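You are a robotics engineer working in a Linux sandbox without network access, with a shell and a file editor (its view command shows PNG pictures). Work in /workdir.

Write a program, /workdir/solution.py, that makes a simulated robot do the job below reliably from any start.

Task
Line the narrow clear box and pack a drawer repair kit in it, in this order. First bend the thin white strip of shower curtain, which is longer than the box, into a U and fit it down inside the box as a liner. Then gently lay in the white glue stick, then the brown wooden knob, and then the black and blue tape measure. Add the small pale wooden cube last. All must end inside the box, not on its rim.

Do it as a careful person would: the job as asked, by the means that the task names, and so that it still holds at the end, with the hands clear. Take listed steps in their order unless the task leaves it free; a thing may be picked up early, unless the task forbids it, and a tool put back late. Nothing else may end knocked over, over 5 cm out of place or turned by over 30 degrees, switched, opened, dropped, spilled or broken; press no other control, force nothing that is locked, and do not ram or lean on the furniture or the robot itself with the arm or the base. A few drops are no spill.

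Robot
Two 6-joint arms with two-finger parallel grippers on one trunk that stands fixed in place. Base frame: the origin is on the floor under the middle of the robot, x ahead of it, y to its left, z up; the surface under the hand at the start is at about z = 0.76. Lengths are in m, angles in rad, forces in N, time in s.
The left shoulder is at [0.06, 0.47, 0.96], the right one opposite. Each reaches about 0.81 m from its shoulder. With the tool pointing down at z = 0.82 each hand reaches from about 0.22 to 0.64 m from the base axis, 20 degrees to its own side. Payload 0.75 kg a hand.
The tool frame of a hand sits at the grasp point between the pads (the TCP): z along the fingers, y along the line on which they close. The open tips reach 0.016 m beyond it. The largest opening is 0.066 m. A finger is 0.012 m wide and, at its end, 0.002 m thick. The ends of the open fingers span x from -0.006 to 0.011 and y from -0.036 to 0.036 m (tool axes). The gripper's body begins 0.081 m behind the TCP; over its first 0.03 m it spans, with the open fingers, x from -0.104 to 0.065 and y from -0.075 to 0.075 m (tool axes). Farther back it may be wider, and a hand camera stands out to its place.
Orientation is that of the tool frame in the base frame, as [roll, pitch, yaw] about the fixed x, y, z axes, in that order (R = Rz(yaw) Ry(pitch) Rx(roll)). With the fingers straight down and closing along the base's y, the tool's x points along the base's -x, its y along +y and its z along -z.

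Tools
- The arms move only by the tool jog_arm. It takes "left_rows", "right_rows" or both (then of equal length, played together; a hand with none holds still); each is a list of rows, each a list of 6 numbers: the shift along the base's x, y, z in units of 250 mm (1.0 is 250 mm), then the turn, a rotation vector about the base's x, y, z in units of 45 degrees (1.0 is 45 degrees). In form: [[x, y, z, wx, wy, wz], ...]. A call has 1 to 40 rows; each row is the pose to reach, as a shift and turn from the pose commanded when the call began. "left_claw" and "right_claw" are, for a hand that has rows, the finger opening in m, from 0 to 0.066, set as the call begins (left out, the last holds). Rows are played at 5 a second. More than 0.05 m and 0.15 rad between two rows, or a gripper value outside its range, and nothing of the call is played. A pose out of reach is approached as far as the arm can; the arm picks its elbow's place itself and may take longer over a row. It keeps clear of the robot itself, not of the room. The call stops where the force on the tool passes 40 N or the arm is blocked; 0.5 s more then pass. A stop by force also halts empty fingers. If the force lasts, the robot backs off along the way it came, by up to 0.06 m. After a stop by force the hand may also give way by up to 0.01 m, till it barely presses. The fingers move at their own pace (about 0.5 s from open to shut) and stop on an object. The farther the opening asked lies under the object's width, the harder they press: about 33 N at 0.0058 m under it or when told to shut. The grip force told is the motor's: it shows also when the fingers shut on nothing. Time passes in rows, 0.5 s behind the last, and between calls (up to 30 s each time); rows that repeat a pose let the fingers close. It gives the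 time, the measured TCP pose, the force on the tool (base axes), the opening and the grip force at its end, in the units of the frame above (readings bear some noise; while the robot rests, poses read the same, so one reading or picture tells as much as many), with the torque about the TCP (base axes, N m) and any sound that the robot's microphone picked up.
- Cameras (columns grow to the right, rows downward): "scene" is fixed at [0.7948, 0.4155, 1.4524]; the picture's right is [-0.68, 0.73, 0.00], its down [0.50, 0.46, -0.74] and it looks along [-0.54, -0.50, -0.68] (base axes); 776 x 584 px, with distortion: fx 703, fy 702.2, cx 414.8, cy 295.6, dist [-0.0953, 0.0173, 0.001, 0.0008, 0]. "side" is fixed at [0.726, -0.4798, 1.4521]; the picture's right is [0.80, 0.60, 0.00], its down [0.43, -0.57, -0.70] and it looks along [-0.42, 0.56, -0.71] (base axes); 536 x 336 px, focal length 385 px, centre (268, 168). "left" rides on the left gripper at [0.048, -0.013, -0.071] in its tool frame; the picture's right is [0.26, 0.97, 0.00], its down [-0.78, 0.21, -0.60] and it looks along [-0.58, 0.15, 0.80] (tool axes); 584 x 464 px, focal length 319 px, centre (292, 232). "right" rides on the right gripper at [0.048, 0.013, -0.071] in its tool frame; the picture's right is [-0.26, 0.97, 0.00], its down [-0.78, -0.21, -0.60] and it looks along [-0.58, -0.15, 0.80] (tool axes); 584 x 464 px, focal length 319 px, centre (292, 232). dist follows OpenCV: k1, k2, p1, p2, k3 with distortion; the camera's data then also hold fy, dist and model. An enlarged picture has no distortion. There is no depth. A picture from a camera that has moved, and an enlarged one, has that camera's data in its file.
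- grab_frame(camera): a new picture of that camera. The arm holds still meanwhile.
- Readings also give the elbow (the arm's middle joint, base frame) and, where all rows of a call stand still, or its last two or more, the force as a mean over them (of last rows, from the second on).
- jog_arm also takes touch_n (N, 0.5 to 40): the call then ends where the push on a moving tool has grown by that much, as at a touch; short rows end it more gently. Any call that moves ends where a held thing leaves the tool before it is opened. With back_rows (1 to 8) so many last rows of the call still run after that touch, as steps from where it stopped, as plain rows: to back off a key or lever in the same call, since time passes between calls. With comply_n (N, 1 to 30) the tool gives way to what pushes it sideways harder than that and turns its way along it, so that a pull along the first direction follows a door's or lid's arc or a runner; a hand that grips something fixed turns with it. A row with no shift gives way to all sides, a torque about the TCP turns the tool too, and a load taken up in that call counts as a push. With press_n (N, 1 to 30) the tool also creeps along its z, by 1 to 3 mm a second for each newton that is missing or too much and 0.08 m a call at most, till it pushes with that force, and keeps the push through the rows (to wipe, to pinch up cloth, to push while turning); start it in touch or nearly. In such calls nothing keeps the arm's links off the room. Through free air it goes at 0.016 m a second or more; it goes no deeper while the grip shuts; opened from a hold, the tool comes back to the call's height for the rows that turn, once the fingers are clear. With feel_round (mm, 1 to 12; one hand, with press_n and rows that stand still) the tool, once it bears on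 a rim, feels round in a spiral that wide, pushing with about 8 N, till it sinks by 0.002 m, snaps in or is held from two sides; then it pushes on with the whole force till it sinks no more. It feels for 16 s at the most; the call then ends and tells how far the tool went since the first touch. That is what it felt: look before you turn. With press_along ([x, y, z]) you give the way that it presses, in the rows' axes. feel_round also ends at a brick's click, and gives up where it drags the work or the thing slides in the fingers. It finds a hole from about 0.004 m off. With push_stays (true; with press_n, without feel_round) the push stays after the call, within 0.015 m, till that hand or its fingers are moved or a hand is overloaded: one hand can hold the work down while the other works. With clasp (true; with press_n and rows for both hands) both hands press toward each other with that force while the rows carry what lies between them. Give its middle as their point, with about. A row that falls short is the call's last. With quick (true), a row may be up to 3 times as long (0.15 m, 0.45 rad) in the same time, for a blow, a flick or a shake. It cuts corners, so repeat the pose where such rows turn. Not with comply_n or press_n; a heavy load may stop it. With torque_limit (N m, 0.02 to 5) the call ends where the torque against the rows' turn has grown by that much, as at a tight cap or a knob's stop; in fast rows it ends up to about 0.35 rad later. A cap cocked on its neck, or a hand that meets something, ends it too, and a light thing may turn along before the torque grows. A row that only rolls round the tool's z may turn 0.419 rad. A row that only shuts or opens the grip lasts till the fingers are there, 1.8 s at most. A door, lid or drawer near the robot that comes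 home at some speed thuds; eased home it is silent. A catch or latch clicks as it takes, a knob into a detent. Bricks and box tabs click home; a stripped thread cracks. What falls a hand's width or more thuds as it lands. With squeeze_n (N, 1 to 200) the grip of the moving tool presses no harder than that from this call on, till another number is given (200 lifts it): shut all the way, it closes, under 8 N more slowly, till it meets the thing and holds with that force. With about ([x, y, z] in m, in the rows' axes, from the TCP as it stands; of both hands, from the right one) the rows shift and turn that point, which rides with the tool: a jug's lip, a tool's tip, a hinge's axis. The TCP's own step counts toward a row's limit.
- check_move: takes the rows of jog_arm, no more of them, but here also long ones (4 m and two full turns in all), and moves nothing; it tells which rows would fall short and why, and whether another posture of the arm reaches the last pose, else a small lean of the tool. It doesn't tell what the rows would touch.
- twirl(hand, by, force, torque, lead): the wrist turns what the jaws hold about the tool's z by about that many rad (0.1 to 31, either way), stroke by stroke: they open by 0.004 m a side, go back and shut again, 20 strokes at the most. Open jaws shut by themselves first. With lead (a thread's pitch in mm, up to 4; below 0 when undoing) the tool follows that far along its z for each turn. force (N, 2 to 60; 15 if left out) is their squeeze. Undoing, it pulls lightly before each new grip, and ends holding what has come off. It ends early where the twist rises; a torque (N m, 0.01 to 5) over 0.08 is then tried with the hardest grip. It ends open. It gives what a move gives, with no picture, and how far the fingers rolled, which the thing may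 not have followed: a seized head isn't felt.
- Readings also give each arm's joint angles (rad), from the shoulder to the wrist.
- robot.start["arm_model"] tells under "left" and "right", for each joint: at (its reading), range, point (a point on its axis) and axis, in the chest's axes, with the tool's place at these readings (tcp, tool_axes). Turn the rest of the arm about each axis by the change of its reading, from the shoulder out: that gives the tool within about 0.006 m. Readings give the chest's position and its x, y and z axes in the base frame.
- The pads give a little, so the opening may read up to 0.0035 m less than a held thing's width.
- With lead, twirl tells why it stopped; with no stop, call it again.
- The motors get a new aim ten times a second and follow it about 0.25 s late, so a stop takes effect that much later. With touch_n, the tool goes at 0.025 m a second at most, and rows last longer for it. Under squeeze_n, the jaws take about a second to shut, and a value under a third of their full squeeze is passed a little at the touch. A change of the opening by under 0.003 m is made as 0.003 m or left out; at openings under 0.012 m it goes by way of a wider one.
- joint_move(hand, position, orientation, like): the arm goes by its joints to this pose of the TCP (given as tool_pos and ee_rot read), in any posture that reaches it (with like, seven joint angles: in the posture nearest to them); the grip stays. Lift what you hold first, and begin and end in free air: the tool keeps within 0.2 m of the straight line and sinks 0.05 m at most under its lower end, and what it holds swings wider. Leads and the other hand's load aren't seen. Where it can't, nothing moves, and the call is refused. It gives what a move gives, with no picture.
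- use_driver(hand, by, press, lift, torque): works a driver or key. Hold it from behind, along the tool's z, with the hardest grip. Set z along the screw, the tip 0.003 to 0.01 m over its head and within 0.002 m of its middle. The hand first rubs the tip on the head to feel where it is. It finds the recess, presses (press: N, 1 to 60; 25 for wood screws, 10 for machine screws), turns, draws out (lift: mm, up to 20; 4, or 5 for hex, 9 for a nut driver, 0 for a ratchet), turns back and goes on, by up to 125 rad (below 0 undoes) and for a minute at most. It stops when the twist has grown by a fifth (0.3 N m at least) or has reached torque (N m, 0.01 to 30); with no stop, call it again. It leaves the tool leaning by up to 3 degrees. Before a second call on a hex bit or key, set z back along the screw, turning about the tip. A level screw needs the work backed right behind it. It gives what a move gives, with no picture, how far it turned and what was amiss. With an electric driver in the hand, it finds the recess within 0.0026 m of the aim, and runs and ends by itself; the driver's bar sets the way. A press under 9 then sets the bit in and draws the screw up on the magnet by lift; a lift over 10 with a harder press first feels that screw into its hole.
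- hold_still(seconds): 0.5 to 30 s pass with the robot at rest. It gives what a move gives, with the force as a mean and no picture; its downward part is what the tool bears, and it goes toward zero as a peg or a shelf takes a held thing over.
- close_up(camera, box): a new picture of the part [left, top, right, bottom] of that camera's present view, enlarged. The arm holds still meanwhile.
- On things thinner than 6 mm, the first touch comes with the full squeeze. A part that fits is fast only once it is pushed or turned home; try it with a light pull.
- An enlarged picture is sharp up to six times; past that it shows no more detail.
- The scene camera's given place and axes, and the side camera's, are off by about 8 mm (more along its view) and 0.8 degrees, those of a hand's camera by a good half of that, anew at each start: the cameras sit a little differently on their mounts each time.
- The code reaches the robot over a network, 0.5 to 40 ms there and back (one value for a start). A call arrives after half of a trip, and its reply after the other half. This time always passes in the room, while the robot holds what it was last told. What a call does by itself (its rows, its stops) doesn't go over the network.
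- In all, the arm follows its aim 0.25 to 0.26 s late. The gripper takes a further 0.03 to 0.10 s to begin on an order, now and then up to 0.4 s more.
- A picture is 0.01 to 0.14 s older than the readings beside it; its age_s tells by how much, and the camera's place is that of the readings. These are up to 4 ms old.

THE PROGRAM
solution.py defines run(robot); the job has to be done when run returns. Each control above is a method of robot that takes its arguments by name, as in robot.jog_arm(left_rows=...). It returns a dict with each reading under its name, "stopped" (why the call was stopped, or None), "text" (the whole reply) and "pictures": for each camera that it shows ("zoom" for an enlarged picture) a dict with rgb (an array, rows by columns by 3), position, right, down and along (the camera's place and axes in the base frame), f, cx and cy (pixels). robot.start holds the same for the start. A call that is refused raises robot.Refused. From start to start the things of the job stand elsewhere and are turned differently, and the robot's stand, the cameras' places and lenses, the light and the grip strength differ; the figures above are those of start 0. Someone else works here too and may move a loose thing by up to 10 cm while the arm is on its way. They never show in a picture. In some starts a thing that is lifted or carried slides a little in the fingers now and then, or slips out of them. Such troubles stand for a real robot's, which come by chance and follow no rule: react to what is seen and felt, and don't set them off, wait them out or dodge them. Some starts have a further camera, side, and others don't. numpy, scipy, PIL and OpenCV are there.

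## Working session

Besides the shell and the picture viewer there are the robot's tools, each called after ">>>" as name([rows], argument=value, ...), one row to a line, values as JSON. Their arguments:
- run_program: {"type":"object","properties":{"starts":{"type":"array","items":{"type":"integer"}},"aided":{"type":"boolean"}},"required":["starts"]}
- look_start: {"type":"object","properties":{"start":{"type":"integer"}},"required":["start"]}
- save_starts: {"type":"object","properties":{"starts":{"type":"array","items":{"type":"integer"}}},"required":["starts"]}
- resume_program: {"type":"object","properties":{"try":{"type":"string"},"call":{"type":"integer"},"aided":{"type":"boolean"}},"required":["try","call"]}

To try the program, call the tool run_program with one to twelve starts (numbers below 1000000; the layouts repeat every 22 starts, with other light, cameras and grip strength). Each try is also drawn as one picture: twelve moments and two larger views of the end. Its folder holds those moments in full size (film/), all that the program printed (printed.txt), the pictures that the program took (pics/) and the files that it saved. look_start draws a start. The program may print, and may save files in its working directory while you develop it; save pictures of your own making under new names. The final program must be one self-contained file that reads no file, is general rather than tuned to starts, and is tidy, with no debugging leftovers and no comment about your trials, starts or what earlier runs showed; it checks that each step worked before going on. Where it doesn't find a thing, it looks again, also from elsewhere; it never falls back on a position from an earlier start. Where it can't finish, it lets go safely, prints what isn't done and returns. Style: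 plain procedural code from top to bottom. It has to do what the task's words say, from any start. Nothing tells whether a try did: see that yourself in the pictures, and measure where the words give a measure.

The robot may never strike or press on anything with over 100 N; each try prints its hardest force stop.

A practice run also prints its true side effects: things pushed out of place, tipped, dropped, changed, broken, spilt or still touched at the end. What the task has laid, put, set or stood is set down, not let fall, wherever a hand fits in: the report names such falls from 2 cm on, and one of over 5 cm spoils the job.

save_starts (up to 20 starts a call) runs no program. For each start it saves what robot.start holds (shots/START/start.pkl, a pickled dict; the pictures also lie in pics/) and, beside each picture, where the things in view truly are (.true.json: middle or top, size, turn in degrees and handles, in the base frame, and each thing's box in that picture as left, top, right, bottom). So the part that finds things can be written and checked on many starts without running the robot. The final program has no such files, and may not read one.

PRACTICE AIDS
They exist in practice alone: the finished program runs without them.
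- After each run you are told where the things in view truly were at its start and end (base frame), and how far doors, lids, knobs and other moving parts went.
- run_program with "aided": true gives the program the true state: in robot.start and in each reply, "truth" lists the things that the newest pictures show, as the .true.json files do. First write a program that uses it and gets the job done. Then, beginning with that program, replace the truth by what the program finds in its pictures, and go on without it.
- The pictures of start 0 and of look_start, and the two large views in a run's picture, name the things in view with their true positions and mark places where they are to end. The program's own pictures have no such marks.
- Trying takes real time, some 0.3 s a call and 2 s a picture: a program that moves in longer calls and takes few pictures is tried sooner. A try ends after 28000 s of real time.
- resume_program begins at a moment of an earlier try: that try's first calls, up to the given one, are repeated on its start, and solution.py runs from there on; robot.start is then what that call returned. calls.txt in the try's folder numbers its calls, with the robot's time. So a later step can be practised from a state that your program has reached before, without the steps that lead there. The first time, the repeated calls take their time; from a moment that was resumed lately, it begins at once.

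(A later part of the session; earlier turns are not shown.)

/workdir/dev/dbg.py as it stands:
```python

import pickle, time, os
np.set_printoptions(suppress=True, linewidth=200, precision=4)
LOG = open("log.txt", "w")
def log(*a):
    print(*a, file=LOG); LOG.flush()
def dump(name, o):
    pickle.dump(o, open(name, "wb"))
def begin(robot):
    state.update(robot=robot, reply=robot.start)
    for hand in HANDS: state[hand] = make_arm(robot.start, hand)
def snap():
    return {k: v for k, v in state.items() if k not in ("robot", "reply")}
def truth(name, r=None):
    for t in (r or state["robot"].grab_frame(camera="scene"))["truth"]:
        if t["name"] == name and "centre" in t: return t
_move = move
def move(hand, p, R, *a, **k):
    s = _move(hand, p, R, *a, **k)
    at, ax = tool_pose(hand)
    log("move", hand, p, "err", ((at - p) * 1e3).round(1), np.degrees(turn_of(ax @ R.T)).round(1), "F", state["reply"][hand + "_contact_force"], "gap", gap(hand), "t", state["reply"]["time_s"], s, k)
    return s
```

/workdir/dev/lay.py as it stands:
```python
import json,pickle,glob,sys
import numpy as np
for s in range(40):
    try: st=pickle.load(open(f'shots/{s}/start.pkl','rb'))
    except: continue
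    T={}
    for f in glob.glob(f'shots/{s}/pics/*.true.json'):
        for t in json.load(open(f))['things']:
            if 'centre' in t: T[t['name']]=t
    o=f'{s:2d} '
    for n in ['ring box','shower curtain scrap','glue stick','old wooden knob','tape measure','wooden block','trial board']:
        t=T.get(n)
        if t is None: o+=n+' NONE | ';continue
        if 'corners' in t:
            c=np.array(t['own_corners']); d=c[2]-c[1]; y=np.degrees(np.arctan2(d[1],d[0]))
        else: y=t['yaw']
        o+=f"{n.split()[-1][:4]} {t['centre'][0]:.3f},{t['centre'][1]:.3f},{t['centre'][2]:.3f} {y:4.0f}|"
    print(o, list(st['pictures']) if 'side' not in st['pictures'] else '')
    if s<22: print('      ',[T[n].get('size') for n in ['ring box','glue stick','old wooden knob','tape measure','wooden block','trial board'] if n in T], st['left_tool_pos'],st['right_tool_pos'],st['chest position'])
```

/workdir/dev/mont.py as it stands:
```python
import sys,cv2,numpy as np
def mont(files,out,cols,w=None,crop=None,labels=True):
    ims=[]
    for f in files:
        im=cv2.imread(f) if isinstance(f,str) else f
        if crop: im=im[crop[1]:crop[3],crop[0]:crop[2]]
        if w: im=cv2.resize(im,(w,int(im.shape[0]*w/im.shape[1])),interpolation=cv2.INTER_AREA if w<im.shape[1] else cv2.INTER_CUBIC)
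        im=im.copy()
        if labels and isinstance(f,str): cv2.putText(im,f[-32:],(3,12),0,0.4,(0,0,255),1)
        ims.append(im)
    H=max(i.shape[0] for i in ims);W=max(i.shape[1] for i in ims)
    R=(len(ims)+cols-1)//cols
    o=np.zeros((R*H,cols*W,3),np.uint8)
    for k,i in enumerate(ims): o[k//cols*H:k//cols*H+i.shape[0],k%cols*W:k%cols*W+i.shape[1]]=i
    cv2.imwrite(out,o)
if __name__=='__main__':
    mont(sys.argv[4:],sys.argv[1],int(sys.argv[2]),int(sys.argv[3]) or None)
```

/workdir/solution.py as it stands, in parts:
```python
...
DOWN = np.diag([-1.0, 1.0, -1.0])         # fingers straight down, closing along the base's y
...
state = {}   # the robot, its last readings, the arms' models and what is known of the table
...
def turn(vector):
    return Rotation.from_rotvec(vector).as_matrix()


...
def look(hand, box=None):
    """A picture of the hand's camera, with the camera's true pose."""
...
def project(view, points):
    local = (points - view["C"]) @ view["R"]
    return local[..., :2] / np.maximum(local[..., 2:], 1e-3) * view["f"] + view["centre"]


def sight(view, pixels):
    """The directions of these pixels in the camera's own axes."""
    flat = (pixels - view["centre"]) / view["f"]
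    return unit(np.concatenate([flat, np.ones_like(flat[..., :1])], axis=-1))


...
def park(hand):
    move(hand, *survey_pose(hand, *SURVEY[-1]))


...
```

```bash
cd /workdir; python3 dev/lay.py | head -70 | cut -c1-330; python3 -c "
import json
d=json.load(open('shots/0/pics/000_scene.true.json'))
print(d.keys())
for t in d['things'][:40]: print({k:v for k,v in t.items() if k not in ('box',)}) if t['name'] in ['ring box','shower curtain scrap','glue stick','old wooden knob','tape measure','wooden block','trial board'] else None
"
```

```text
 0 box 0.400,0.000,0.790  -90|scra 0.370,-0.200,0.761    4|stic 0.280,0.000,0.774    0|knob 0.420,0.259,0.773  -31|meas 0.333,0.239,0.793 -162|bloc 0.459,-0.262,0.772  -40|boar 0.280,0.000,0.764  -90| 
       [[0.162, 0.09, 0.061], [0.011, 0.011, 0.1], [0.034, 0.034, 0.027], [0.072, 0.032, 0.067], [0.022, 0.022, 0.024], [0.2, 0.11, 0.009]] [0.3148, 0.1625, 1.0854] [0.3312, -0.1241, 1.0062] [0.0002, -0.0002, 0.96]
 1 box 0.400,0.000,0.790  -90|scra 0.370,-0.200,0.761    4|stic 0.280,0.000,0.774    0|knob 0.280,0.208,0.773   29|meas 0.420,0.253,0.793  -13|bloc 0.287,-0.392,0.772  116|boar 0.280,0.000,0.764  -90| 
       [[0.162, 0.09, 0.061], [0.011, 0.011, 0.1], [0.034, 0.034, 0.027], [0.072, 0.032, 0.067], [0.022, 0.022, 0.024], [0.2, 0.11, 0.009]] [0.2765, 0.0886, 1.0796] [0.2757, -0.0896, 1.0839] [0.0, -0.0002, 0.9599]
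 2 box 0.407,0.002,0.790  -97|scra 0.370,-0.200,0.761    4|stic 0.280,0.000,0.774    0|knob 0.307,0.180,0.773  177|meas 0.407,0.311,0.793   20|bloc 0.342,-0.266,0.772  161|boar 0.280,0.000,0.764  -90| 
       [[0.162, 0.09, 0.061], [0.011, 0.011, 0.1], [0.034, 0.034, 0.027], [0.072, 0.032, 0.067], [0.022, 0.022, 0.024], [0.2, 0.11, 0.009]] [0.3352, 0.1129, 1.0313] [0.3283, -0.1322, 1.0059] [0.0, -0.0, 0.9601]
 3 box 0.404,0.019,0.790   97|scra 0.370,-0.200,0.761    4|stic 0.280,0.000,0.774    0|knob 0.393,0.160,0.773  146|meas 0.322,0.232,0.793 -104|bloc 0.235,-0.369,0.772  129|boar 0.280,0.000,0.764  -90| 
       [[0.162, 0.09, 0.061], [0.011, 0.011, 0.1], [0.034, 0.034, 0.027], [0.072, 0.032, 0.067], [0.022, 0.022, 0.024], [0.2, 0.11, 0.009]] [0.261, 0.1268, 1.0901] [0.3769, -0.1813, 1.0063] [0.0001, -0.0001, 0.9599]
 4 box 0.450,-0.050,0.790  -90|scra 0.420,-0.250,0.761    4|stic 0.330,-0.050,0.774    0|knob 0.356,0.239,0.773  145|meas 0.447,0.085,0.793   90|bloc 0.446,-0.483,0.772  -96|boar 0.330,-0.050,0.764  -90| 
       [[0.162, 0.09, 0.061], [0.011, 0.011, 0.1], [0.034, 0.034, 0.027], [0.072, 0.032, 0.067], [0.022, 0.022, 0.024], [0.2, 0.11, 0.009]] [0.275, 0.094, 1.0651] [0.3869, -0.2429, 1.007] [0.0002, -0.0, 0.96]
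 5 box 0.412,-0.018,0.790   98|scra 0.370,-0.200,0.761    4|stic 0.280,0.000,0.774    0|knob 0.256,0.269,0.773   -5|meas 0.416,0.145,0.793  153|bloc 0.296,-0.331,0.772  -88|boar 0.280,0.000,0.764  -90| 
       [[0.162, 0.09, 0.061], [0.011, 0.011, 0.1], [0.034, 0.034, 0.027], [0.072, 0.032, 0.067], [0.022, 0.022, 0.024], [0.2, 0.11, 0.009]] [0.323, 0.1461, 1.0563] [0.3094, -0.1722, 1.1022] [-0.0, -0.0, 0.9601]
 6 box 0.400,0.000,0.790  -90|scra 0.370,-0.200,0.761    4|stic 0.280,0.000,0.774    0|knob 0.268,0.176,0.773 -113|meas 0.416,0.237,0.793   65|bloc 0.339,-0.269,0.772  163|boar 0.280,0.000,0.764  -90| 
       [[0.162, 0.09, 0.061], [0.011, 0.011, 0.1], [0.034, 0.034, 0.027], [0.072, 0.032, 0.067], [0.022, 0.022, 0.024], [0.2, 0.11, 0.009]] [0.3243, 0.1431, 1.0064] [0.3326, -0.1218, 1.0478] [0.0001, 0.0001, 0.96]
 7 box 0.400,0.000,0.790  -90|scra 0.370,-0.200,0.761    4|stic 0.280,0.000,0.774    0|knob 0.365,0.235,0.773   61|meas 0.361,0.147,0.793 -176|bloc 0.380,-0.338,0.772  -83|boar 0.280,0.000,0.764  -90| 
       [[0.162, 0.09, 0.061], [0.011, 0.011, 0.1], [0.034, 0.034, 0.027], [0.072, 0.032, 0.067], [0.022, 0.022, 0.024], [0.2, 0.11, 0.009]] [0.2689, 0.1091, 1.0756] [0.3338, -0.1184, 1.0063] [-0.0001, 0.0, 0.9599]
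 8 box 0.408,-0.045,0.790  100|scra 0.370,-0.200,0.761    4|stic 0.280,0.000,0.774    0|knob 0.315,0.176,0.773   58|meas 0.443,0.179,0.793  -78|bloc 0.354,-0.292,0.772   98|boar 0.280,0.000,0.764  -90| 
       [[0.162, 0.09, 0.061], [0.011, 0.011, 0.1], [0.034, 0.034, 0.027], [0.072, 0.032, 0.067], [0.022, 0.022, 0.024], [0.2, 0.11, 0.009]] [0.3398, 0.1, 1.0059] [0.3168, -0.1581, 1.0999] [-0.0001, 0.0001, 0.96]
 9 box 0.400,0.050,0.790  -90|scra 0.370,-0.150,0.761    4|stic 0.280,0.050,0.774    0|knob 0.278,0.330,0.773   89|meas 0.444,0.320,0.793    0|bloc 0.255,-0.248,0.772  109|boar 0.280,0.050,0.764  -90| 
       [[0.162, 0.09, 0.061], [0.011, 0.011, 0.1], [0.034, 0.034, 0.027], [0.072, 0.032, 0.067], [0.022, 0.022, 0.024], [0.2, 0.11, 0.009]] [0.3556, 0.22, 1.0692] [0.3397, -0.0985, 1.0064] [0.0, 0.0001, 0.96]
10 box 0.415,-0.020,0.790  -76|scra 0.370,-0.200,0.761    4|stic 0.280,0.000,0.774    0|knob 0.333,0.202,0.773 -175|meas 0.332,0.273,0.793   48|bloc 0.274,-0.264,0.772  139|boar 0.280,0.000,0.764  -90| 
       [[0.162, 0.09, 0.061], [0.011, 0.011, 0.1], [0.034, 0.034, 0.027], [0.072, 0.032, 0.067], [0.022, 0.022, 0.024], [0.2, 0.11, 0.009]] [0.3774, 0.1803, 1.0065] [0.3281, -0.1323, 1.0068] [-0.0003, 0.0001, 0.9597]
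11 box 0.416,0.009,0.790  -92|scra 0.370,-0.200,0.761    4|stic 0.280,0.000,0.774    0|knob 0.302,0.233,0.773 -107|meas 0.434,0.258,0.793  138|bloc 0.299,-0.357,0.772  -76|boar 0.280,0.000,0.764  -90| 
       [[0.162, 0.09, 0.061], [0.011, 0.011, 0.1], [0.034, 0.034, 0.027], [0.072, 0.032, 0.067], [0.022, 0.022, 0.024], [0.2, 0.11, 0.009]] [0.3241, 0.1432, 1.0073] [0.3347, -0.1157, 1.0061] [-0.0001, 0.0001, 0.96]
12 box 0.463,0.020,0.790  100|scra 0.420,-0.150,0.761    4|stic 0.330,0.050,0.774    0|knob 0.331,0.224,0.773  -45|meas 0.412,0.243,0.793   69|bloc 0.450,-0.229,0.772   47|boar 0.330,0.050,0.764  -90| 
       [[0.162, 0.09, 0.061], [0.011, 0.011, 0.1], [0.034, 0.034, 0.027], [0.072, 0.032, 0.067], [0.022, 0.022, 0.024], [0.2, 0.11, 0.009]] [0.3062, 0.1785, 1.0971] [0.3206, -0.1496, 1.055] [0.0001, 0.0, 0.9601]
13 box 0.400,0.000,0.790  -90|scra 0.370,-0.200,0.761    4|stic 0.280,0.000,0.774    0|knob 0.367,0.214,0.773   37|meas 0.384,0.288,0.793  168|bloc 0.454,-0.413,0.772  -78|boar 0.280,0.000,0.764  -90| 
       [[0.162, 0.09, 0.061], [0.011, 0.011, 0.1], [0.034, 0.034, 0.027], [0.072, 0.032, 0.067], [0.022, 0.022, 0.024], [0.2, 0.11, 0.009]] [0.2607, 0.1278, 1.0867] [0.3275, -0.134, 1.0068] [0.0002, -0.0001, 0.9599]
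14 box 0.414,0.043,0.790  -78|scra 0.370,-0.150,0.761    4|stic 0.280,0.050,0.774    0|knob 0.367,0.250,0.773   97|meas 0.360,0.330,0.793  142|bloc 0.392,-0.390,0.772  124|boar 0.280,0.050,0.764  -90| 
       [[0.162, 0.09, 0.061], [0.011, 0.011, 0.1], [0.034, 0.034, 0.027], [0.072, 0.032, 0.067], [0.022, 0.022, 0.024], [0.2, 0.11, 0.009]] [0.2948, 0.197, 1.1189] [0.3385, -0.1046, 1.0428] [-0.0001, -0.0001, 0.9601]
15 box 0.424,-0.034,0.790  -97|scra 0.370,-0.200,0.761    4|stic 0.280,0.000,0.774    0|knob 0.285,0.213,0.773  -43|meas 0.445,0.315,0.793  -54|bloc 0.314,-0.359,0.772   77|boar 0.280,0.000,0.764  -90| 
       [[0.162, 0.09, 0.061], [0.011, 0.011, 0.1], [0.034, 0.034, 0.027], [0.072, 0.032, 0.067], [0.022, 0.022, 0.024], [0.2, 0.11, 0.009]] [0.325, 0.1399, 1.0066] [0.3784, -0.1761, 1.0064] [-0.0, -0.0, 0.9599]
16 box 0.464,0.084,0.790   84|scra 0.420,-0.150,0.761    4|stic 0.330,0.050,0.774    0|knob 0.356,0.228,0.773  144|meas 0.467,0.341,0.793  160|bloc 0.325,-0.266,0.772   86|boar 0.330,0.050,0.764  -90| 
       [[0.162, 0.09, 0.061], [0.011, 0.011, 0.1], [0.034, 0.034, 0.027], [0.072, 0.032, 0.067], [0.022, 0.022, 0.024], [0.2, 0.11, 0.009]] [0.3015, 0.1866, 1.1037] [0.3361, -0.1118, 1.0062] [-0.0002, -0.0001, 0.9599]
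17 box 0.400,0.000,0.790  -90|scra 0.370,-0.200,0.761    4|stic 0.280,0.000,0.774    0|knob 0.421,0.265,0.773  -40|meas 0.395,0.163,0.793    1|bloc 0.285,-0.270,0.772  115|boar 0.280,0.000,0.764  -90| 
       [[0.162, 0.09, 0.061], [0.011, 0.011, 0.1], [0.034, 0.034, 0.027], [0.072, 0.032, 0.067], [0.022, 0.022, 0.024], [0.2, 0.11, 0.009]] [0.3354, 0.1125, 1.0067] [0.2618, -0.1235, 1.0877] [0.0001, -0.0001, 0.9599]
18 box 0.403,0.059,0.790  -87|scra 0.370,-0.150,0.761    4|stic 0.280,0.050,0.774    0|knob 0.274,0.209,0.773  106|meas 0.395,0.269,0.793   14|bloc 0.383,-0.279,0.772 -165|boar 0.280,0.050,0.764  -90| 
       [[0.162, 0.09, 0.061], [0.011, 0.011, 0.1], [0.034, 0.034, 0.027], [0.072, 0.032, 0.067], [0.022, 0.022, 0.024], [0.2, 0.11, 0.009]] [0.334, 0.2525, 1.1026] [0.3323, -0.1219, 1.0067] [0.0001, -0.0002, 0.9601]
19 box 0.400,0.000,0.790  -90|scra 0.370,-0.200,0.761    4|stic 0.280,0.000,0.774    0|knob 0.277,0.273,0.773 -178|meas 0.390,0.215,0.793  145|bloc 0.305,-0.344,0.772  -66|boar 0.280,0.000,0.764  -90| 
       [[0.162, 0.09, 0.061], [0.011, 0.011, 0.1], [0.034, 0.034, 0.027], [0.072, 0.032, 0.067], [0.022, 0.022, 0.024], [0.2, 0.11, 0.009]] [0.2686, 0.1102, 1.066] [0.3114, -0.1691, 1.1054] [-0.0002, -0.0001, 0.96]
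20 box 0.450,0.050,0.790  -90|scra 0.420,-0.150,0.761    4|stic 0.330,0.050,0.774    0|knob 0.487,0.220,0.773   54|meas 0.430,0.337,0.793  -75|bloc 0.352,-0.364,0.772 -122|boar 0.330,0.050,0.764  -90| 
       [[0.162, 0.09, 0.061], [0.011, 0.011, 0.1], [0.034, 0.034, 0.027], [0.072, 0.032, 0.067], [0.022, 0.022, 0.024], [0.2, 0.11, 0.009]] [0.3785, 0.2459, 1.0459] [0.3453, -0.0765, 1.0386] [0.0001, -0.0001, 0.9601]
21 box 0.424,-0.019,0.790   97|scra 0.370,-0.200,0.761    4|stic 0.280,0.000,0.774    0|knob 0.459,0.112,0.773 -105|meas 0.445,0.201,0.793  -79|bloc 0.444,-0.358,0.772  120|boar 0.280,0.000,0.764  -90| 
       [[0.162, 0.09, 0.061], [0.011, 0.011, 0.1], [0.034, 0.034, 0.027], [0.072, 0.032, 0.067], [0.022, 0.022, 0.024], [0.2, 0.11, 0.009]] [0.3371, 0.1092, 1.027] [0.3201, -0.1517, 1.0661] [-0.0, 0.0001, 0.96]
22 box 0.400,0.000,0.790  -90|scra 0.370,-0.200,0.761    4|stic 0.280,0.000,0.774    0|knob 0.420,0.259,0.773  -31|meas 0.333,0.239,0.793 -162|bloc 0.459,-0.262,0.772  -40|boar 0.280,0.000,0.764  -90| 
23 box 0.400,0.000,0.790  -90|scra 0.370,-0.200,0.761    4|stic 0.280,0.000,0.774    0|knob 0.280,0.208,0.773   29|meas 0.420,0.253,0.793  -13|bloc 0.287,-0.392,0.772  116|boar 0.280,0.000,0.764  -90| 
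24 box 0.407,0.002,0.790  -97|scra 0.370,-0.200,0.761    4|stic 0.280,0.000,0.774    0|knob 0.307,0.180,0.773  177|meas 0.407,0.311,0.793   20|bloc 0.342,-0.266,0.772  161|boar 0.280,0.000,0.764  -90| 
25 box 0.404,0.019,0.790   97|scra 0.370,-0.200,0.761    4|stic 0.280,0.000,0.774    0|knob 0.393,0.160,0.773  146|meas 0.322,0.232,0.793 -104|bloc 0.235,-0.369,0.772  129|boar 0.280,0.000,0.764  -90| 
26 box 0.450,-0.050,0.790  -90|scra 0.420,-0.250,0.761    4|stic 0.330,-0.050,0.774    0|knob 0.356,0.239,0.773  145|meas 0.447,0.085,0.793   90|bloc 0.446,-0.483,0.772  -96|boar 0.330,-0.050,0.764  -90| 
27 box 0.412,-0.018,0.790   98|scra 0.370,-0.200,0.761    4|stic 0.280,0.000,0.774    0|knob 0.256,0.269,0.773   -5|meas 0.416,0.145,0.793  153|bloc 0.296,-0.331,0.772  -88|boar 0.280,0.000,0.764  -90| 
28 box 0.400,0.000,0.790  -90|scra 0.370,-0.200,0.761    4|stic 0.280,0.000,0.774    0|knob 0.268,0.176,0.773 -113|meas 0.416,0.237,0.793   65|bloc 0.339,-0.269,0.772  163|boar 0.280,0.000,0.764  -90| 
29 box 0.400,0.000,0.790  -90|scra 0.370,-0.200,0.761    4|stic 0.280,0.000,0.774    0|knob 0.365,0.235,0.773   61|meas 0.361,0.147,0.793 -176|bloc 0.380,-0.338,0.772  -83|boar 0.280,0.000,0.764  -90| 
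30 box 0.408,-0.045,0.790  100|scra 0.370,-0.200,0.761    4|stic 0.280,0.000,0.774    0|knob 0.315,0.176,0.773   58|meas 0.443,0.179,0.793  -78|bloc 0.354,-0.292,0.772   98|boar 0.280,0.000,0.764  -90| 
31 box 0.400,0.050,0.790  -90|scra 0.370,-0.150,0.761    4|stic 0.280,0.050,0.774    0|knob 0.278,0.330,0.773   89|meas 0.444,0.320,0.793    0|bloc 0.255,-0.248,0.772  109|boar 0.280,0.050,0.764  -90| 
32 box 0.415,-0.020,0.790  -76|scra 0.370,-0.200,0.761    4|stic 0.280,0.000,0.774    0|knob 0.333,0.202,0.773 -175|meas 0.332,0.273,0.793   48|bloc 0.274,-0.264,0.772  139|boar 0.280,0.000,0.764  -90| 
33 box 0.416,0.009,0.790  -92|scra 0.370,-0.200,0.761    4|stic 0.280,0.000,0.774    0|knob 0.302,0.233,0.773 -107|meas 0.434,0.258,0.793  138|bloc 0.299,-0.357,0.772  -76|boar 0.280,0.000,0.764  -90| 
34 box 0.463,0.020,0.790  100|scra 0.420,-0.150,0.761    4|stic 0.330,0.050,0.774    0|knob 0.331,0.224,0.773  -45|meas 0.412,0.243,0.793   69|bloc 0.450,-0.229,0.772   47|boar 0.330,0.050,0.764  -90| 
35 box 0.400,0.000,0.790  -90|scra 0.370,-0.200,0.761    4|stic 0.280,0.000,0.774    0|knob 0.367,0.214,0.773   37|meas 0.384,0.288,0.793  168|bloc 0.454,-0.413,0.772  -78|boar 0.280,0.000,0.764  -90| 
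36 box 0.414,0.043,0.790  -78|scra 0.370,-0.150,0.761    4|stic 0.280,0.050,0.774    0|knob 0.367,0.250,0.773   97|meas 0.360,0.330,0.793  142|bloc 0.392,-0.390,0.772  124|boar 0.280,0.050,0.764  -90| 
37 box 0.424,-0.034,0.790  -97|scra 0.370,-0.200,0.761    4|stic 0.280,0.000,0.774    0|knob 0.285,0.213,0.773  -43|meas 0.445,0.315,0.793  -54|bloc 0.314,-0.359,0.772   77|boar 0.280,0.000,0.764  -90| 
38 box 0.464,0.084,0.790   83|scra 0.420,-0.150,0.761    4|stic 0.330,0.050,0.774    0|knob 0.356,0.228,0.773  144|meas 0.467,0.341,0.793  160|bloc 0.325,-0.266,0.772   86|boar 0.330,0.050,0.764  -90| 
39 box 0.400,0.000,0.790  -90|scra 0.370,-0.200,0.761    4|stic 0.280,0.000,0.774    0|knob 0.421,0.265,0.773  -40|meas 0.395,0.163,0.793    1|bloc 0.285,-0.270,0.772  115|boar 0.280,0.000,0.764  -90| 
dict_keys(['time_s', 'things'])
{'name': 'shower curtain scrap', 'centre': [0.37, -0.2, 0.761], 'corners': [[0.476, -0.222, 0.76], [0.472, -0.162, 0.76], [0.264, -0.178, 0.76], [0.268, -0.238, 0.76]], 'top_z': 0.764, 'own_corners': [[0.264, -0.178, 0.76], [0.268, -0.238, 0.76], [0.476, -0.222, 0.76], [0.472, -0.162, 0.76]], 'lies_open': 1.0}
{'name': 'ring box', 'top': [0.4, 0.0, 0.764], 'size': [0.13, 0.058], 'yaw': -90.0}
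{'name': 'glue stick', 'centre': [0.28, 0.0, 0.774], 'size': [0.011, 0.011, 0.1], 'yaw': 0.0, 'tilt': 90, 'foot_top_z': [0.768, 0.781]}
{'name': 'old wooden knob', 'centre': [0.42, 0.259, 0.773], 'size': [0.034, 0.034, 0.027], 'yaw': -31.0, 'tilt': 0, 'foot_top_z': [0.76, 0.787]}
{'name': 'tape measure', 'centre': [0.333, 0.239, 0.793], 'size': [0.072, 0.032, 0.067], 'yaw': -162.0, 'tilt': 1, 'foot_top_z': [0.76, 0.827]}
{'name': 'wooden block', 'centre': [0.459, -0.262, 0.772], 'size': [0.022, 0.022, 0.024], 'yaw': -40.0, 'tilt': 0, 'foot_top_z': [0.76, 0.784]}
{'name': 'ring box', 'centre': [0.4, 0.0, 0.79], 'size': [0.162, 0.09, 0.061], 'yaw': -90.0, 'tilt': 0, 'foot_top_z': [0.76, 0.821]}
{'name': 'trial board', 'centre': [0.28, 0.0, 0.764], 'size': [0.2, 0.11, 0.009], 'yaw': -90.0, 'tilt': 0, 'foot_top_z': [0.76, 0.769]}
```

View /workdir/start0/pics/000_scene.png

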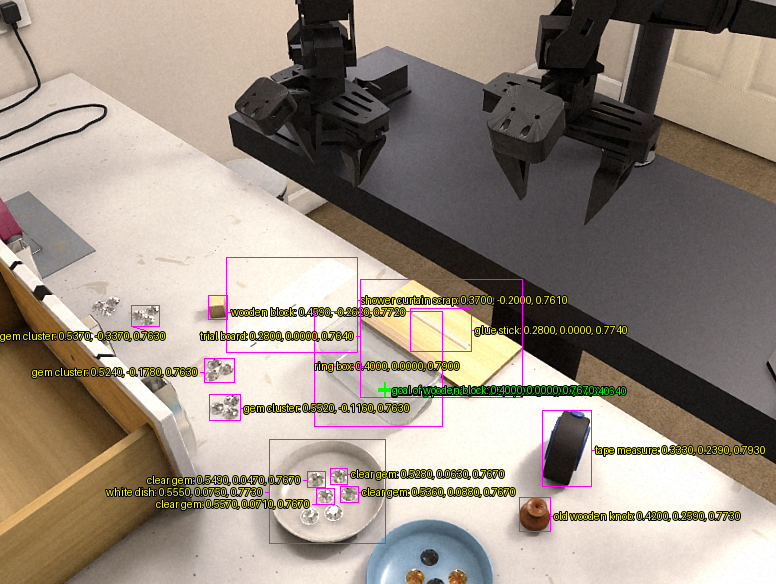

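```bash
cd /workdir; ls runs/007_start0/pics | head -60 | tr '\n' ' '; head -80 runs/007_start0/calls.txt | cut -c1-150; python3 dev/mont.py /tmp/m.png 4 440 $(ls runs/007_start0/pics/*_right.png | sed -n 2,13p)
```

```text
000_left.json 000_left.png 000_right.json 000_right.png 000_scene.json 000_scene.png 000_side.json 000_side.png 004_right.json 004_right.png 008_right.json 008_right.png 011_right.json 011_right.png 015_right.json 015_right.png 018_right.json 018_right.png 022_right.json 022_right.png 025_right.json 025_right.png 029_right.json 029_right.png 032_right.json 032_right.png 036_right.json 036_right.png 039_right.json 039_right.png 043_right.json 043_right.png 046_left.json 046_left.png 050_left.json 050_left.png 053_left.json 053_left.png 057_left.json 057_left.png 060_left.json 060_left.png 064_left.json 064_left.png 067_left.json 067_left.png 071_left.json 071_left.png 074_left.json 074_left.png 078_left.json 078_left.png 081_left.json 081_left.png 085_left.json 085_left.png 1 2.0 s jog_arm
2 3.1 s jog_arm
3 4.2 s hold_still
4 4.2 s grab_frame
5 5.7 s jog_arm
6 6.8 s hold_still
7 6.8 s grab_frame
8 8.3 s jog_arm
9 9.4 s hold_still
10 9.4 s grab_frame
11 10.9 s jog_arm
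12 12.0 s hold_still
13 12.0 s grab_frame
14 14.1 s jog_arm
15 15.2 s hold_still
16 15.2 s grab_frame
17 16.8 s jog_arm
18 17.8 s hold_still
19 17.8 s grab_frame
20 19.8 s jog_arm
21 20.8 s hold_still
22 20.8 s grab_frame
23 22.4 s jog_arm
24 23.4 s hold_still
25 23.4 s grab_frame
26 25.0 s jog_arm
27 26.0 s hold_still
28 26.0 s grab_frame
29 27.8 s jog_arm
30 28.8 s hold_still
31 28.8 s grab_frame
32 31.0 s jog_arm
33 32.0 s hold_still
34 32.0 s grab_frame
35 33.8 s jog_arm
36 34.8 s hold_still
37 34.8 s grab_frame
38 37.2 s jog_arm
39 38.2 s hold_still
40 38.2 s grab_frame
41 39.7 s jog_arm
42 40.7 s hold_still
43 40.7 s grab_frame
44 42.3 s jog_arm
45 43.3 s hold_still
46 43.3 s grab_frame
47 44.9 s jog_arm
48 45.9 s hold_still
49 45.9 s grab_frame
50 48.1 s jog_arm
51 49.1 s hold_still
52 49.1 s grab_frame
53 50.7 s jog_arm
54 51.7 s hold_still
55 51.8 s grab_frame
56 53.7 s jog_arm
57 54.7 s hold_still
58 54.8 s grab_frame
59 56.3 s jog_arm
60 57.3 s hold_still
61 57.4 s grab_frame
62 58.9 s jog_arm
63 60.0 s hold_still
64 60.0 s grab_frame
65 61.8 s jog_arm
66 62.8 s hold_still
67 62.8 s grab_frame
68 64.9 s jog_arm
69 65.9 s hold_still
70 65.9 s grab_frame
71 67.7 s jog_arm
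72 68.7 s hold_still
73 68.8 s grab_frame
74 80.6 s jog_arm
75 81.3 s jog_arm
76 82.1 s jog_arm
77 83.4 s jog_arm
78 84.2 s jog_arm
79 84.9 s jog_arm
80 86.3 s jog_arm
```

View /tmp/m.png

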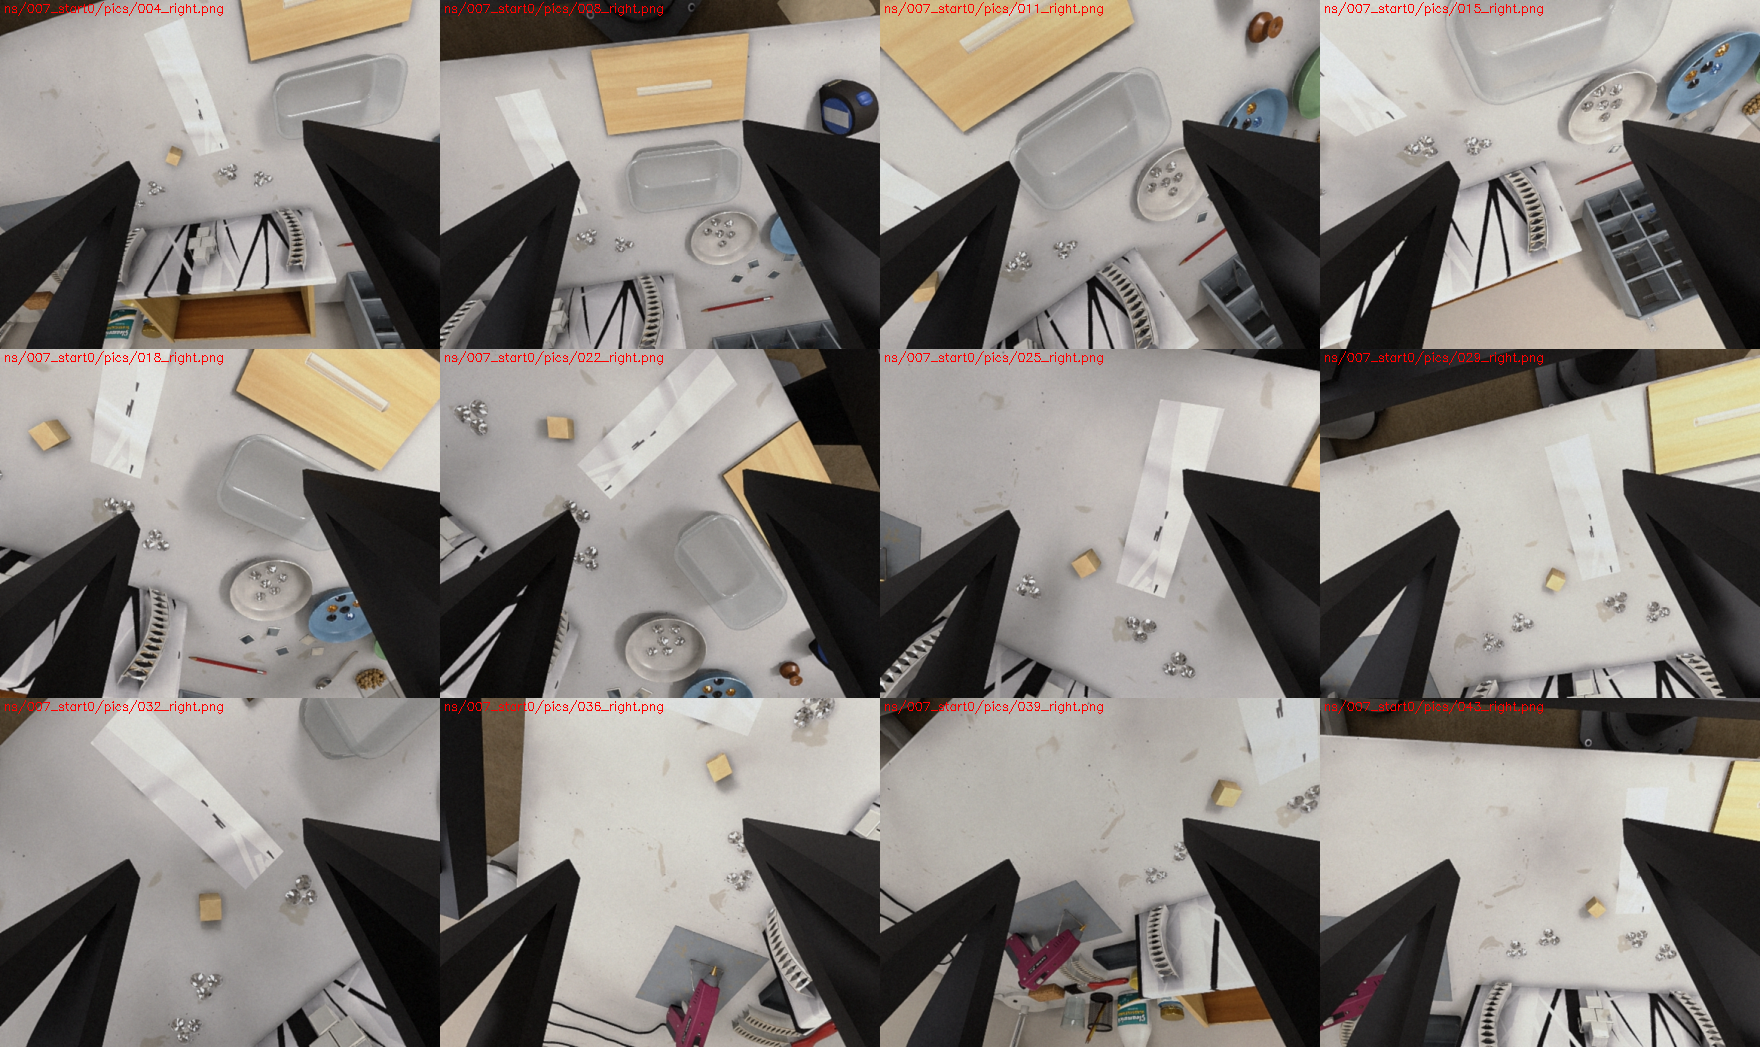

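```bash
cd /workdir; cat >> dev/dbg.py <<'EOF'
def resume(robot, path):
    state.update(pickle.load(open(path, "rb")))
    state["robot"] = robot
    state["reply"] = robot.hold_still(seconds=0.5)
def zoom(hand, centre, radius):
    v = look(hand)
    px = project(v, np.array(centre, float))
    r = radius / np.linalg.norm(v["C"] - centre) * v["f"]
    w, h = r * 584 / 464, r
    cx, cy = np.clip(px[0], w, 584 - w), np.clip(px[1], h, 464 - h)
    box = [int(max(0, cx - w)), int(max(0, cy - h)), int(min(584, cx + w)), int(min(464, cy + h))]
    return look(hand, box)
def aim(hand, target, R, dist, pixel=(292, 110)):
    v = state.setdefault(hand + "_view", None) or look(hand)
    state[hand + "_view"] = v
    e = state[hand]["error"]
    ray = R @ turn(e[9:]) @ v["mount_axes"] @ sight(v, np.array(pixel, float))
    return np.array(target) - dist * ray - R @ (v["mount"] + e[6:9])
EOF
cat > dev/e6.py <<'EOF'
def run(robot):
    resume(robot, "/workdir/runs/007_start0/state.pkl")
    out = []
    def shot(name, hand, target, R, dist, radius):
        p = aim(hand, target, R, dist)
        try:
            if p[2] < 0.86: log("low", name, p); return
            move(hand, p, R)
        except Trouble as e:
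            log(name, e); return
        v = zoom(hand, target, radius); v["name"] = name; out.append(v)
        cv2.imwrite("z_%s_%02d.png" % (name, len(out)), v["rgb"][..., ::-1])
    Y = lambda a: turn([0, a, 0]); X = lambda a: turn([a, 0, 0]); Z = lambda a: turn([0, 0, a])
    for R in (DOWN, Y(0.4) @ DOWN, Y(-0.5) @ DOWN, X(0.6) @ DOWN, Z(1.57) @ DOWN, X(0.7) @ Z(1.57) @ DOWN):
        shot("box", "right", [0.4, 0, 0.80], R, 0.24, 0.085)
    for R in (DOWN, X(0.6) @ DOWN, X(0.7) @ Z(1.57) @ DOWN):
        shot("stick", "right", [0.28, 0, 0.775], R, 0.22, 0.05)
    for R in (DOWN, Y(-0.7) @ DOWN):
        shot("cube", "right", [0.459, -0.262, 0.772], R, 0.22, 0.04)
    for R in (DOWN, Y(-0.5) @ DOWN, X(0.7) @ Z(1.57) @ DOWN):
        shot("strip", "right", [0.37, -0.2, 0.76], R, 0.24, 0.11)
    park("right")
    for R in (DOWN, X(-0.8) @ Z(-1.57) @ DOWN, X(-1.05) @ Z(-1.57) @ DOWN):
        shot("knob", "left", [0.42, 0.259, 0.773], R, 0.26, 0.04)
    for R in (DOWN, Z(0.31) @ Y(0.2) @ DOWN, Z(0.31) @ X(-0.8) @ Z(-1.57) @ DOWN, Z(0.31) @ X(-1.05) @ Z(-1.57) @ DOWN, Z(0.31) @ Y(-0.6) @ DOWN):
        shot("tape", "left", [0.333, 0.239, 0.793], R, 0.26, 0.055)
    dump("zooms.pkl", out)
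EOF
cat > dev/mk.sh <<'EOF'
#!/bin/bash
cd /workdir; cat src/[0-9]*.py dev/dbg.py "$@" > solution.py; python3 -m py_compile solution.py
EOF
chmod +x dev/mk.sh; dev/mk.sh dev/e6.py
```

```text
(no output)
```

>>> resume_program(try="007_start0", call=73)

```text
start 0: the program ran to its end; ended at 173 s after 93 calls; force stops 0; side effects: none; picture: runs/008_start0/film.png
truly, at the start (base frame, m): shower curtain scrap middle [0.37, -0.2, 0.761], its own corners [[0.264, -0.178, 0.76], [0.268, -0.238, 0.76], [0.476, -0.222, 0.76], [0.472, -0.162, 0.76]], 100% lying open; ring box top [0.4, 0.0, 0.764], turned -90.0 degrees; glue stick middle [0.28, 0.0, 0.774], turned 0.0 degrees; old wooden knob middle [0.42, 0.259, 0.773], turned -31.0 degrees; tape measure middle [0.333, 0.239, 0.793], turned -162.0 degrees; wooden block middle [0.459, -0.262, 0.772], turned -40.0 degrees; ring box middle [0.4, 0.0, 0.79], turned -90.0 degrees; trial board middle [0.28, 0.0, 0.764], turned -90.0 degrees; gem cluster middle [0.524, -0.178, 0.763], turned -15.0 degrees; gem cluster middle [0.552, -0.116, 0.763], turned -70.0 degrees; clear gem middle [0.528, 0.063, 0.767], turned -137.0 degrees; clear gem middle [0.549, 0.047, 0.767], turned -8.0 degrees; gem cluster middle [0.537, -0.337, 0.763], turned 40.0 degrees; clear gem middle [0.536, 0.088, 0.767], turned 155.0 degrees; white dish middle [0.555, 0.075, 0.773], turned -90.0 degrees; clear gem middle [0.557, 0.071, 0.767], turned -133.0 degrees
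truly, at the end (base frame, m): shower curtain scrap middle [0.37, -0.2, 0.761], its own corners [[0.264, -0.178, 0.76], [0.268, -0.238, 0.76], [0.476, -0.222, 0.76], [0.472, -0.162, 0.76]], 100% lying open; ring box top [0.4, 0.0, 0.764], turned -90.0 degrees; glue stick middle [0.28, 0.0, 0.774], turned 0.0 degrees; old wooden knob middle [0.42, 0.259, 0.773], turned -31.0 degrees; tape measure middle [0.333, 0.239, 0.793], turned -162.0 degrees; wooden block middle [0.459, -0.262, 0.772], turned -40.0 degrees; ring box middle [0.4, 0.0, 0.79], turned -90.0 degrees; trial board middle [0.28, 0.0, 0.764], turned -90.0 degrees; black gem middle [0.532, 0.205, 0.767], turned 67.0 degrees; orange gem middle [0.53, 0.242, 0.767], turned 91.0 degrees; black gem middle [0.552, 0.231, 0.767], turned -136.0 degrees; blue dish middle [0.555, 0.225, 0.773], turned -90.0 degrees; clear gem middle [0.536, 0.088, 0.767], turned 155.0 degrees; clear gem middle [0.528, 0.063, 0.767], turned -137.0 degrees; orange gem middle [0.559, 0.209, 0.767], turned -83.0 degrees; gem cluster middle [0.537, -0.337, 0.763], turned 40.0 degrees
```

```bash
cd /workdir/runs/008_start0; cat log.txt | cut -c1-160; python3 ../../dev/mont.py /tmp/m.png 3 584 z_box*; python3 ../../dev/mont.py /tmp/m2.png 4 440 z_[sckt]*
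```

```text
box a place is out of the right arm's reach
box a place is out of the right arm's reach
move right [0.3076 0.0022 0.9415] err [-5.5 -5.2 -8.9] [-1.5 -0.2  0.1] F [-4.4, -19.1, -3.2] gap 0.0661 t 74.0 None {}
move right [ 0.3867 -0.0933  0.9403] err [3.6 1.  1.9] [-0.2  0.5 -0.8] F [1.4, 2.5, 4.2] gap 0.0661 t 78.1 None {}
box a place is out of the right arm's reach
move right [ 0.3978 -0.1187  0.9203] err [-1.5  1.   3. ] [-0.1  1.6  1.3] F [0.7, 2.3, 4.9] gap 0.0661 t 83.6 None {}
move right [0.2719 0.0007 0.9243] err [ 1.1 -1.5 -7.2] [-2.2 -0.2  0.3] F [-9.2, -21.5, -3.8] gap 0.0661 t 89.3 None {}
move right [ 0.2719 -0.0837  0.8986] err [-0.9  1.2  2.4] [-0.2  0.1 -0. ] F [9.4, 12.8, -2.7] gap 0.0661 t 93.2 None {}
move right [ 0.2793 -0.1024  0.8839] err [ 0.5 -0.1  2.3] [-0.2  1.9  1.2] F [-1.0, 0.7, 3.5] gap 0.0661 t 98.6 None {}
move right [ 0.4509 -0.2613  0.9213] err [-2.2  0.9 -1.5] [-1.5  0.4  0.9] F [-14.6, -7.8, -2.7] gap 0.0661 t 104.3 None {}
move right [ 0.3566 -0.2613  0.8809] err [ 2.8 -0.5  2.4] [ 0.1 -0.4 -0.3] F [9.6, 8.8, -5.5] gap 0.0661 t 108.2 None {}
move right [ 0.3567 -0.1978  0.9285] err [-2.3 -1.2 -0.6] [-0.3 -0.1 -0. ] F [-11.7, -9.4, -3.2] gap 0.0661 t 112.0 None {}
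move right [ 0.2776 -0.1978  0.9015] err [ 3.5 -0.9  2.2] [-0.1 -0.1 -0.1] F [5.7, 13.1, -2.3] gap 0.0661 t 115.7 None {}
move right [ 0.3678 -0.3187  0.8803] err [ 0.4  2.1 -0. ] [1.1 0.5 0.3] F [-11.2, 0.7, 2.2] gap 0.0661 t 128.3 None {}
move right [ 0.3  -0.36  1.06] err [6.7 1.2 1.6] [-1.2  0.3  1.2] F [-12.0, -5.2, -8.5] gap 0.0661 t 133.6 None {}
move left [0.3955 0.2546 0.9489] err [-5.5  2.3 -5.1] [ 0.6  0.5 -0.5] F [-12.4, 9.4, -2.4] gap 0.0661 t 136.4 None {}
move left [0.4156 0.4023 0.878 ] err [-0.8 -2.1  2.6] [-1.2  1.8  0.1] F [-12.8, -4.2, 2.0] gap 0.0661 t 142.1 None {}
low knob [0.4156 0.4238 0.8393]
move left [0.3085 0.2346 0.9689] err [0.8 2.1 0.1] [ 1.5  0.8 -1.1] F [-9.4, 10.2, -4.4] gap 0.0661 t 147.8 None {}
move left [0.3447 0.2381 0.9703] err [-0.6 -0.3 -0.9] [ 0.5 -0.1  0.3] F [-13.0, 8.7, -5.0] gap 0.0661 t 151.3 None {}
move left [0.2851 0.3741 0.898 ] err [-0.2 -1.9  4.9] [-0.6  0.7 -0.9] F [1.8, -1.7, 5.7] gap 0.0661 t 157.1 None {}
low tape [0.2785 0.3946 0.8593]
move left [0.2205 0.1983 0.9243] err [ 1.5  2.1 -2.8] [ 1.4 -0.1 -0.2] F [-0.8, 12.7, -0.8] gap 0.0661 t 171.3 None {}
```

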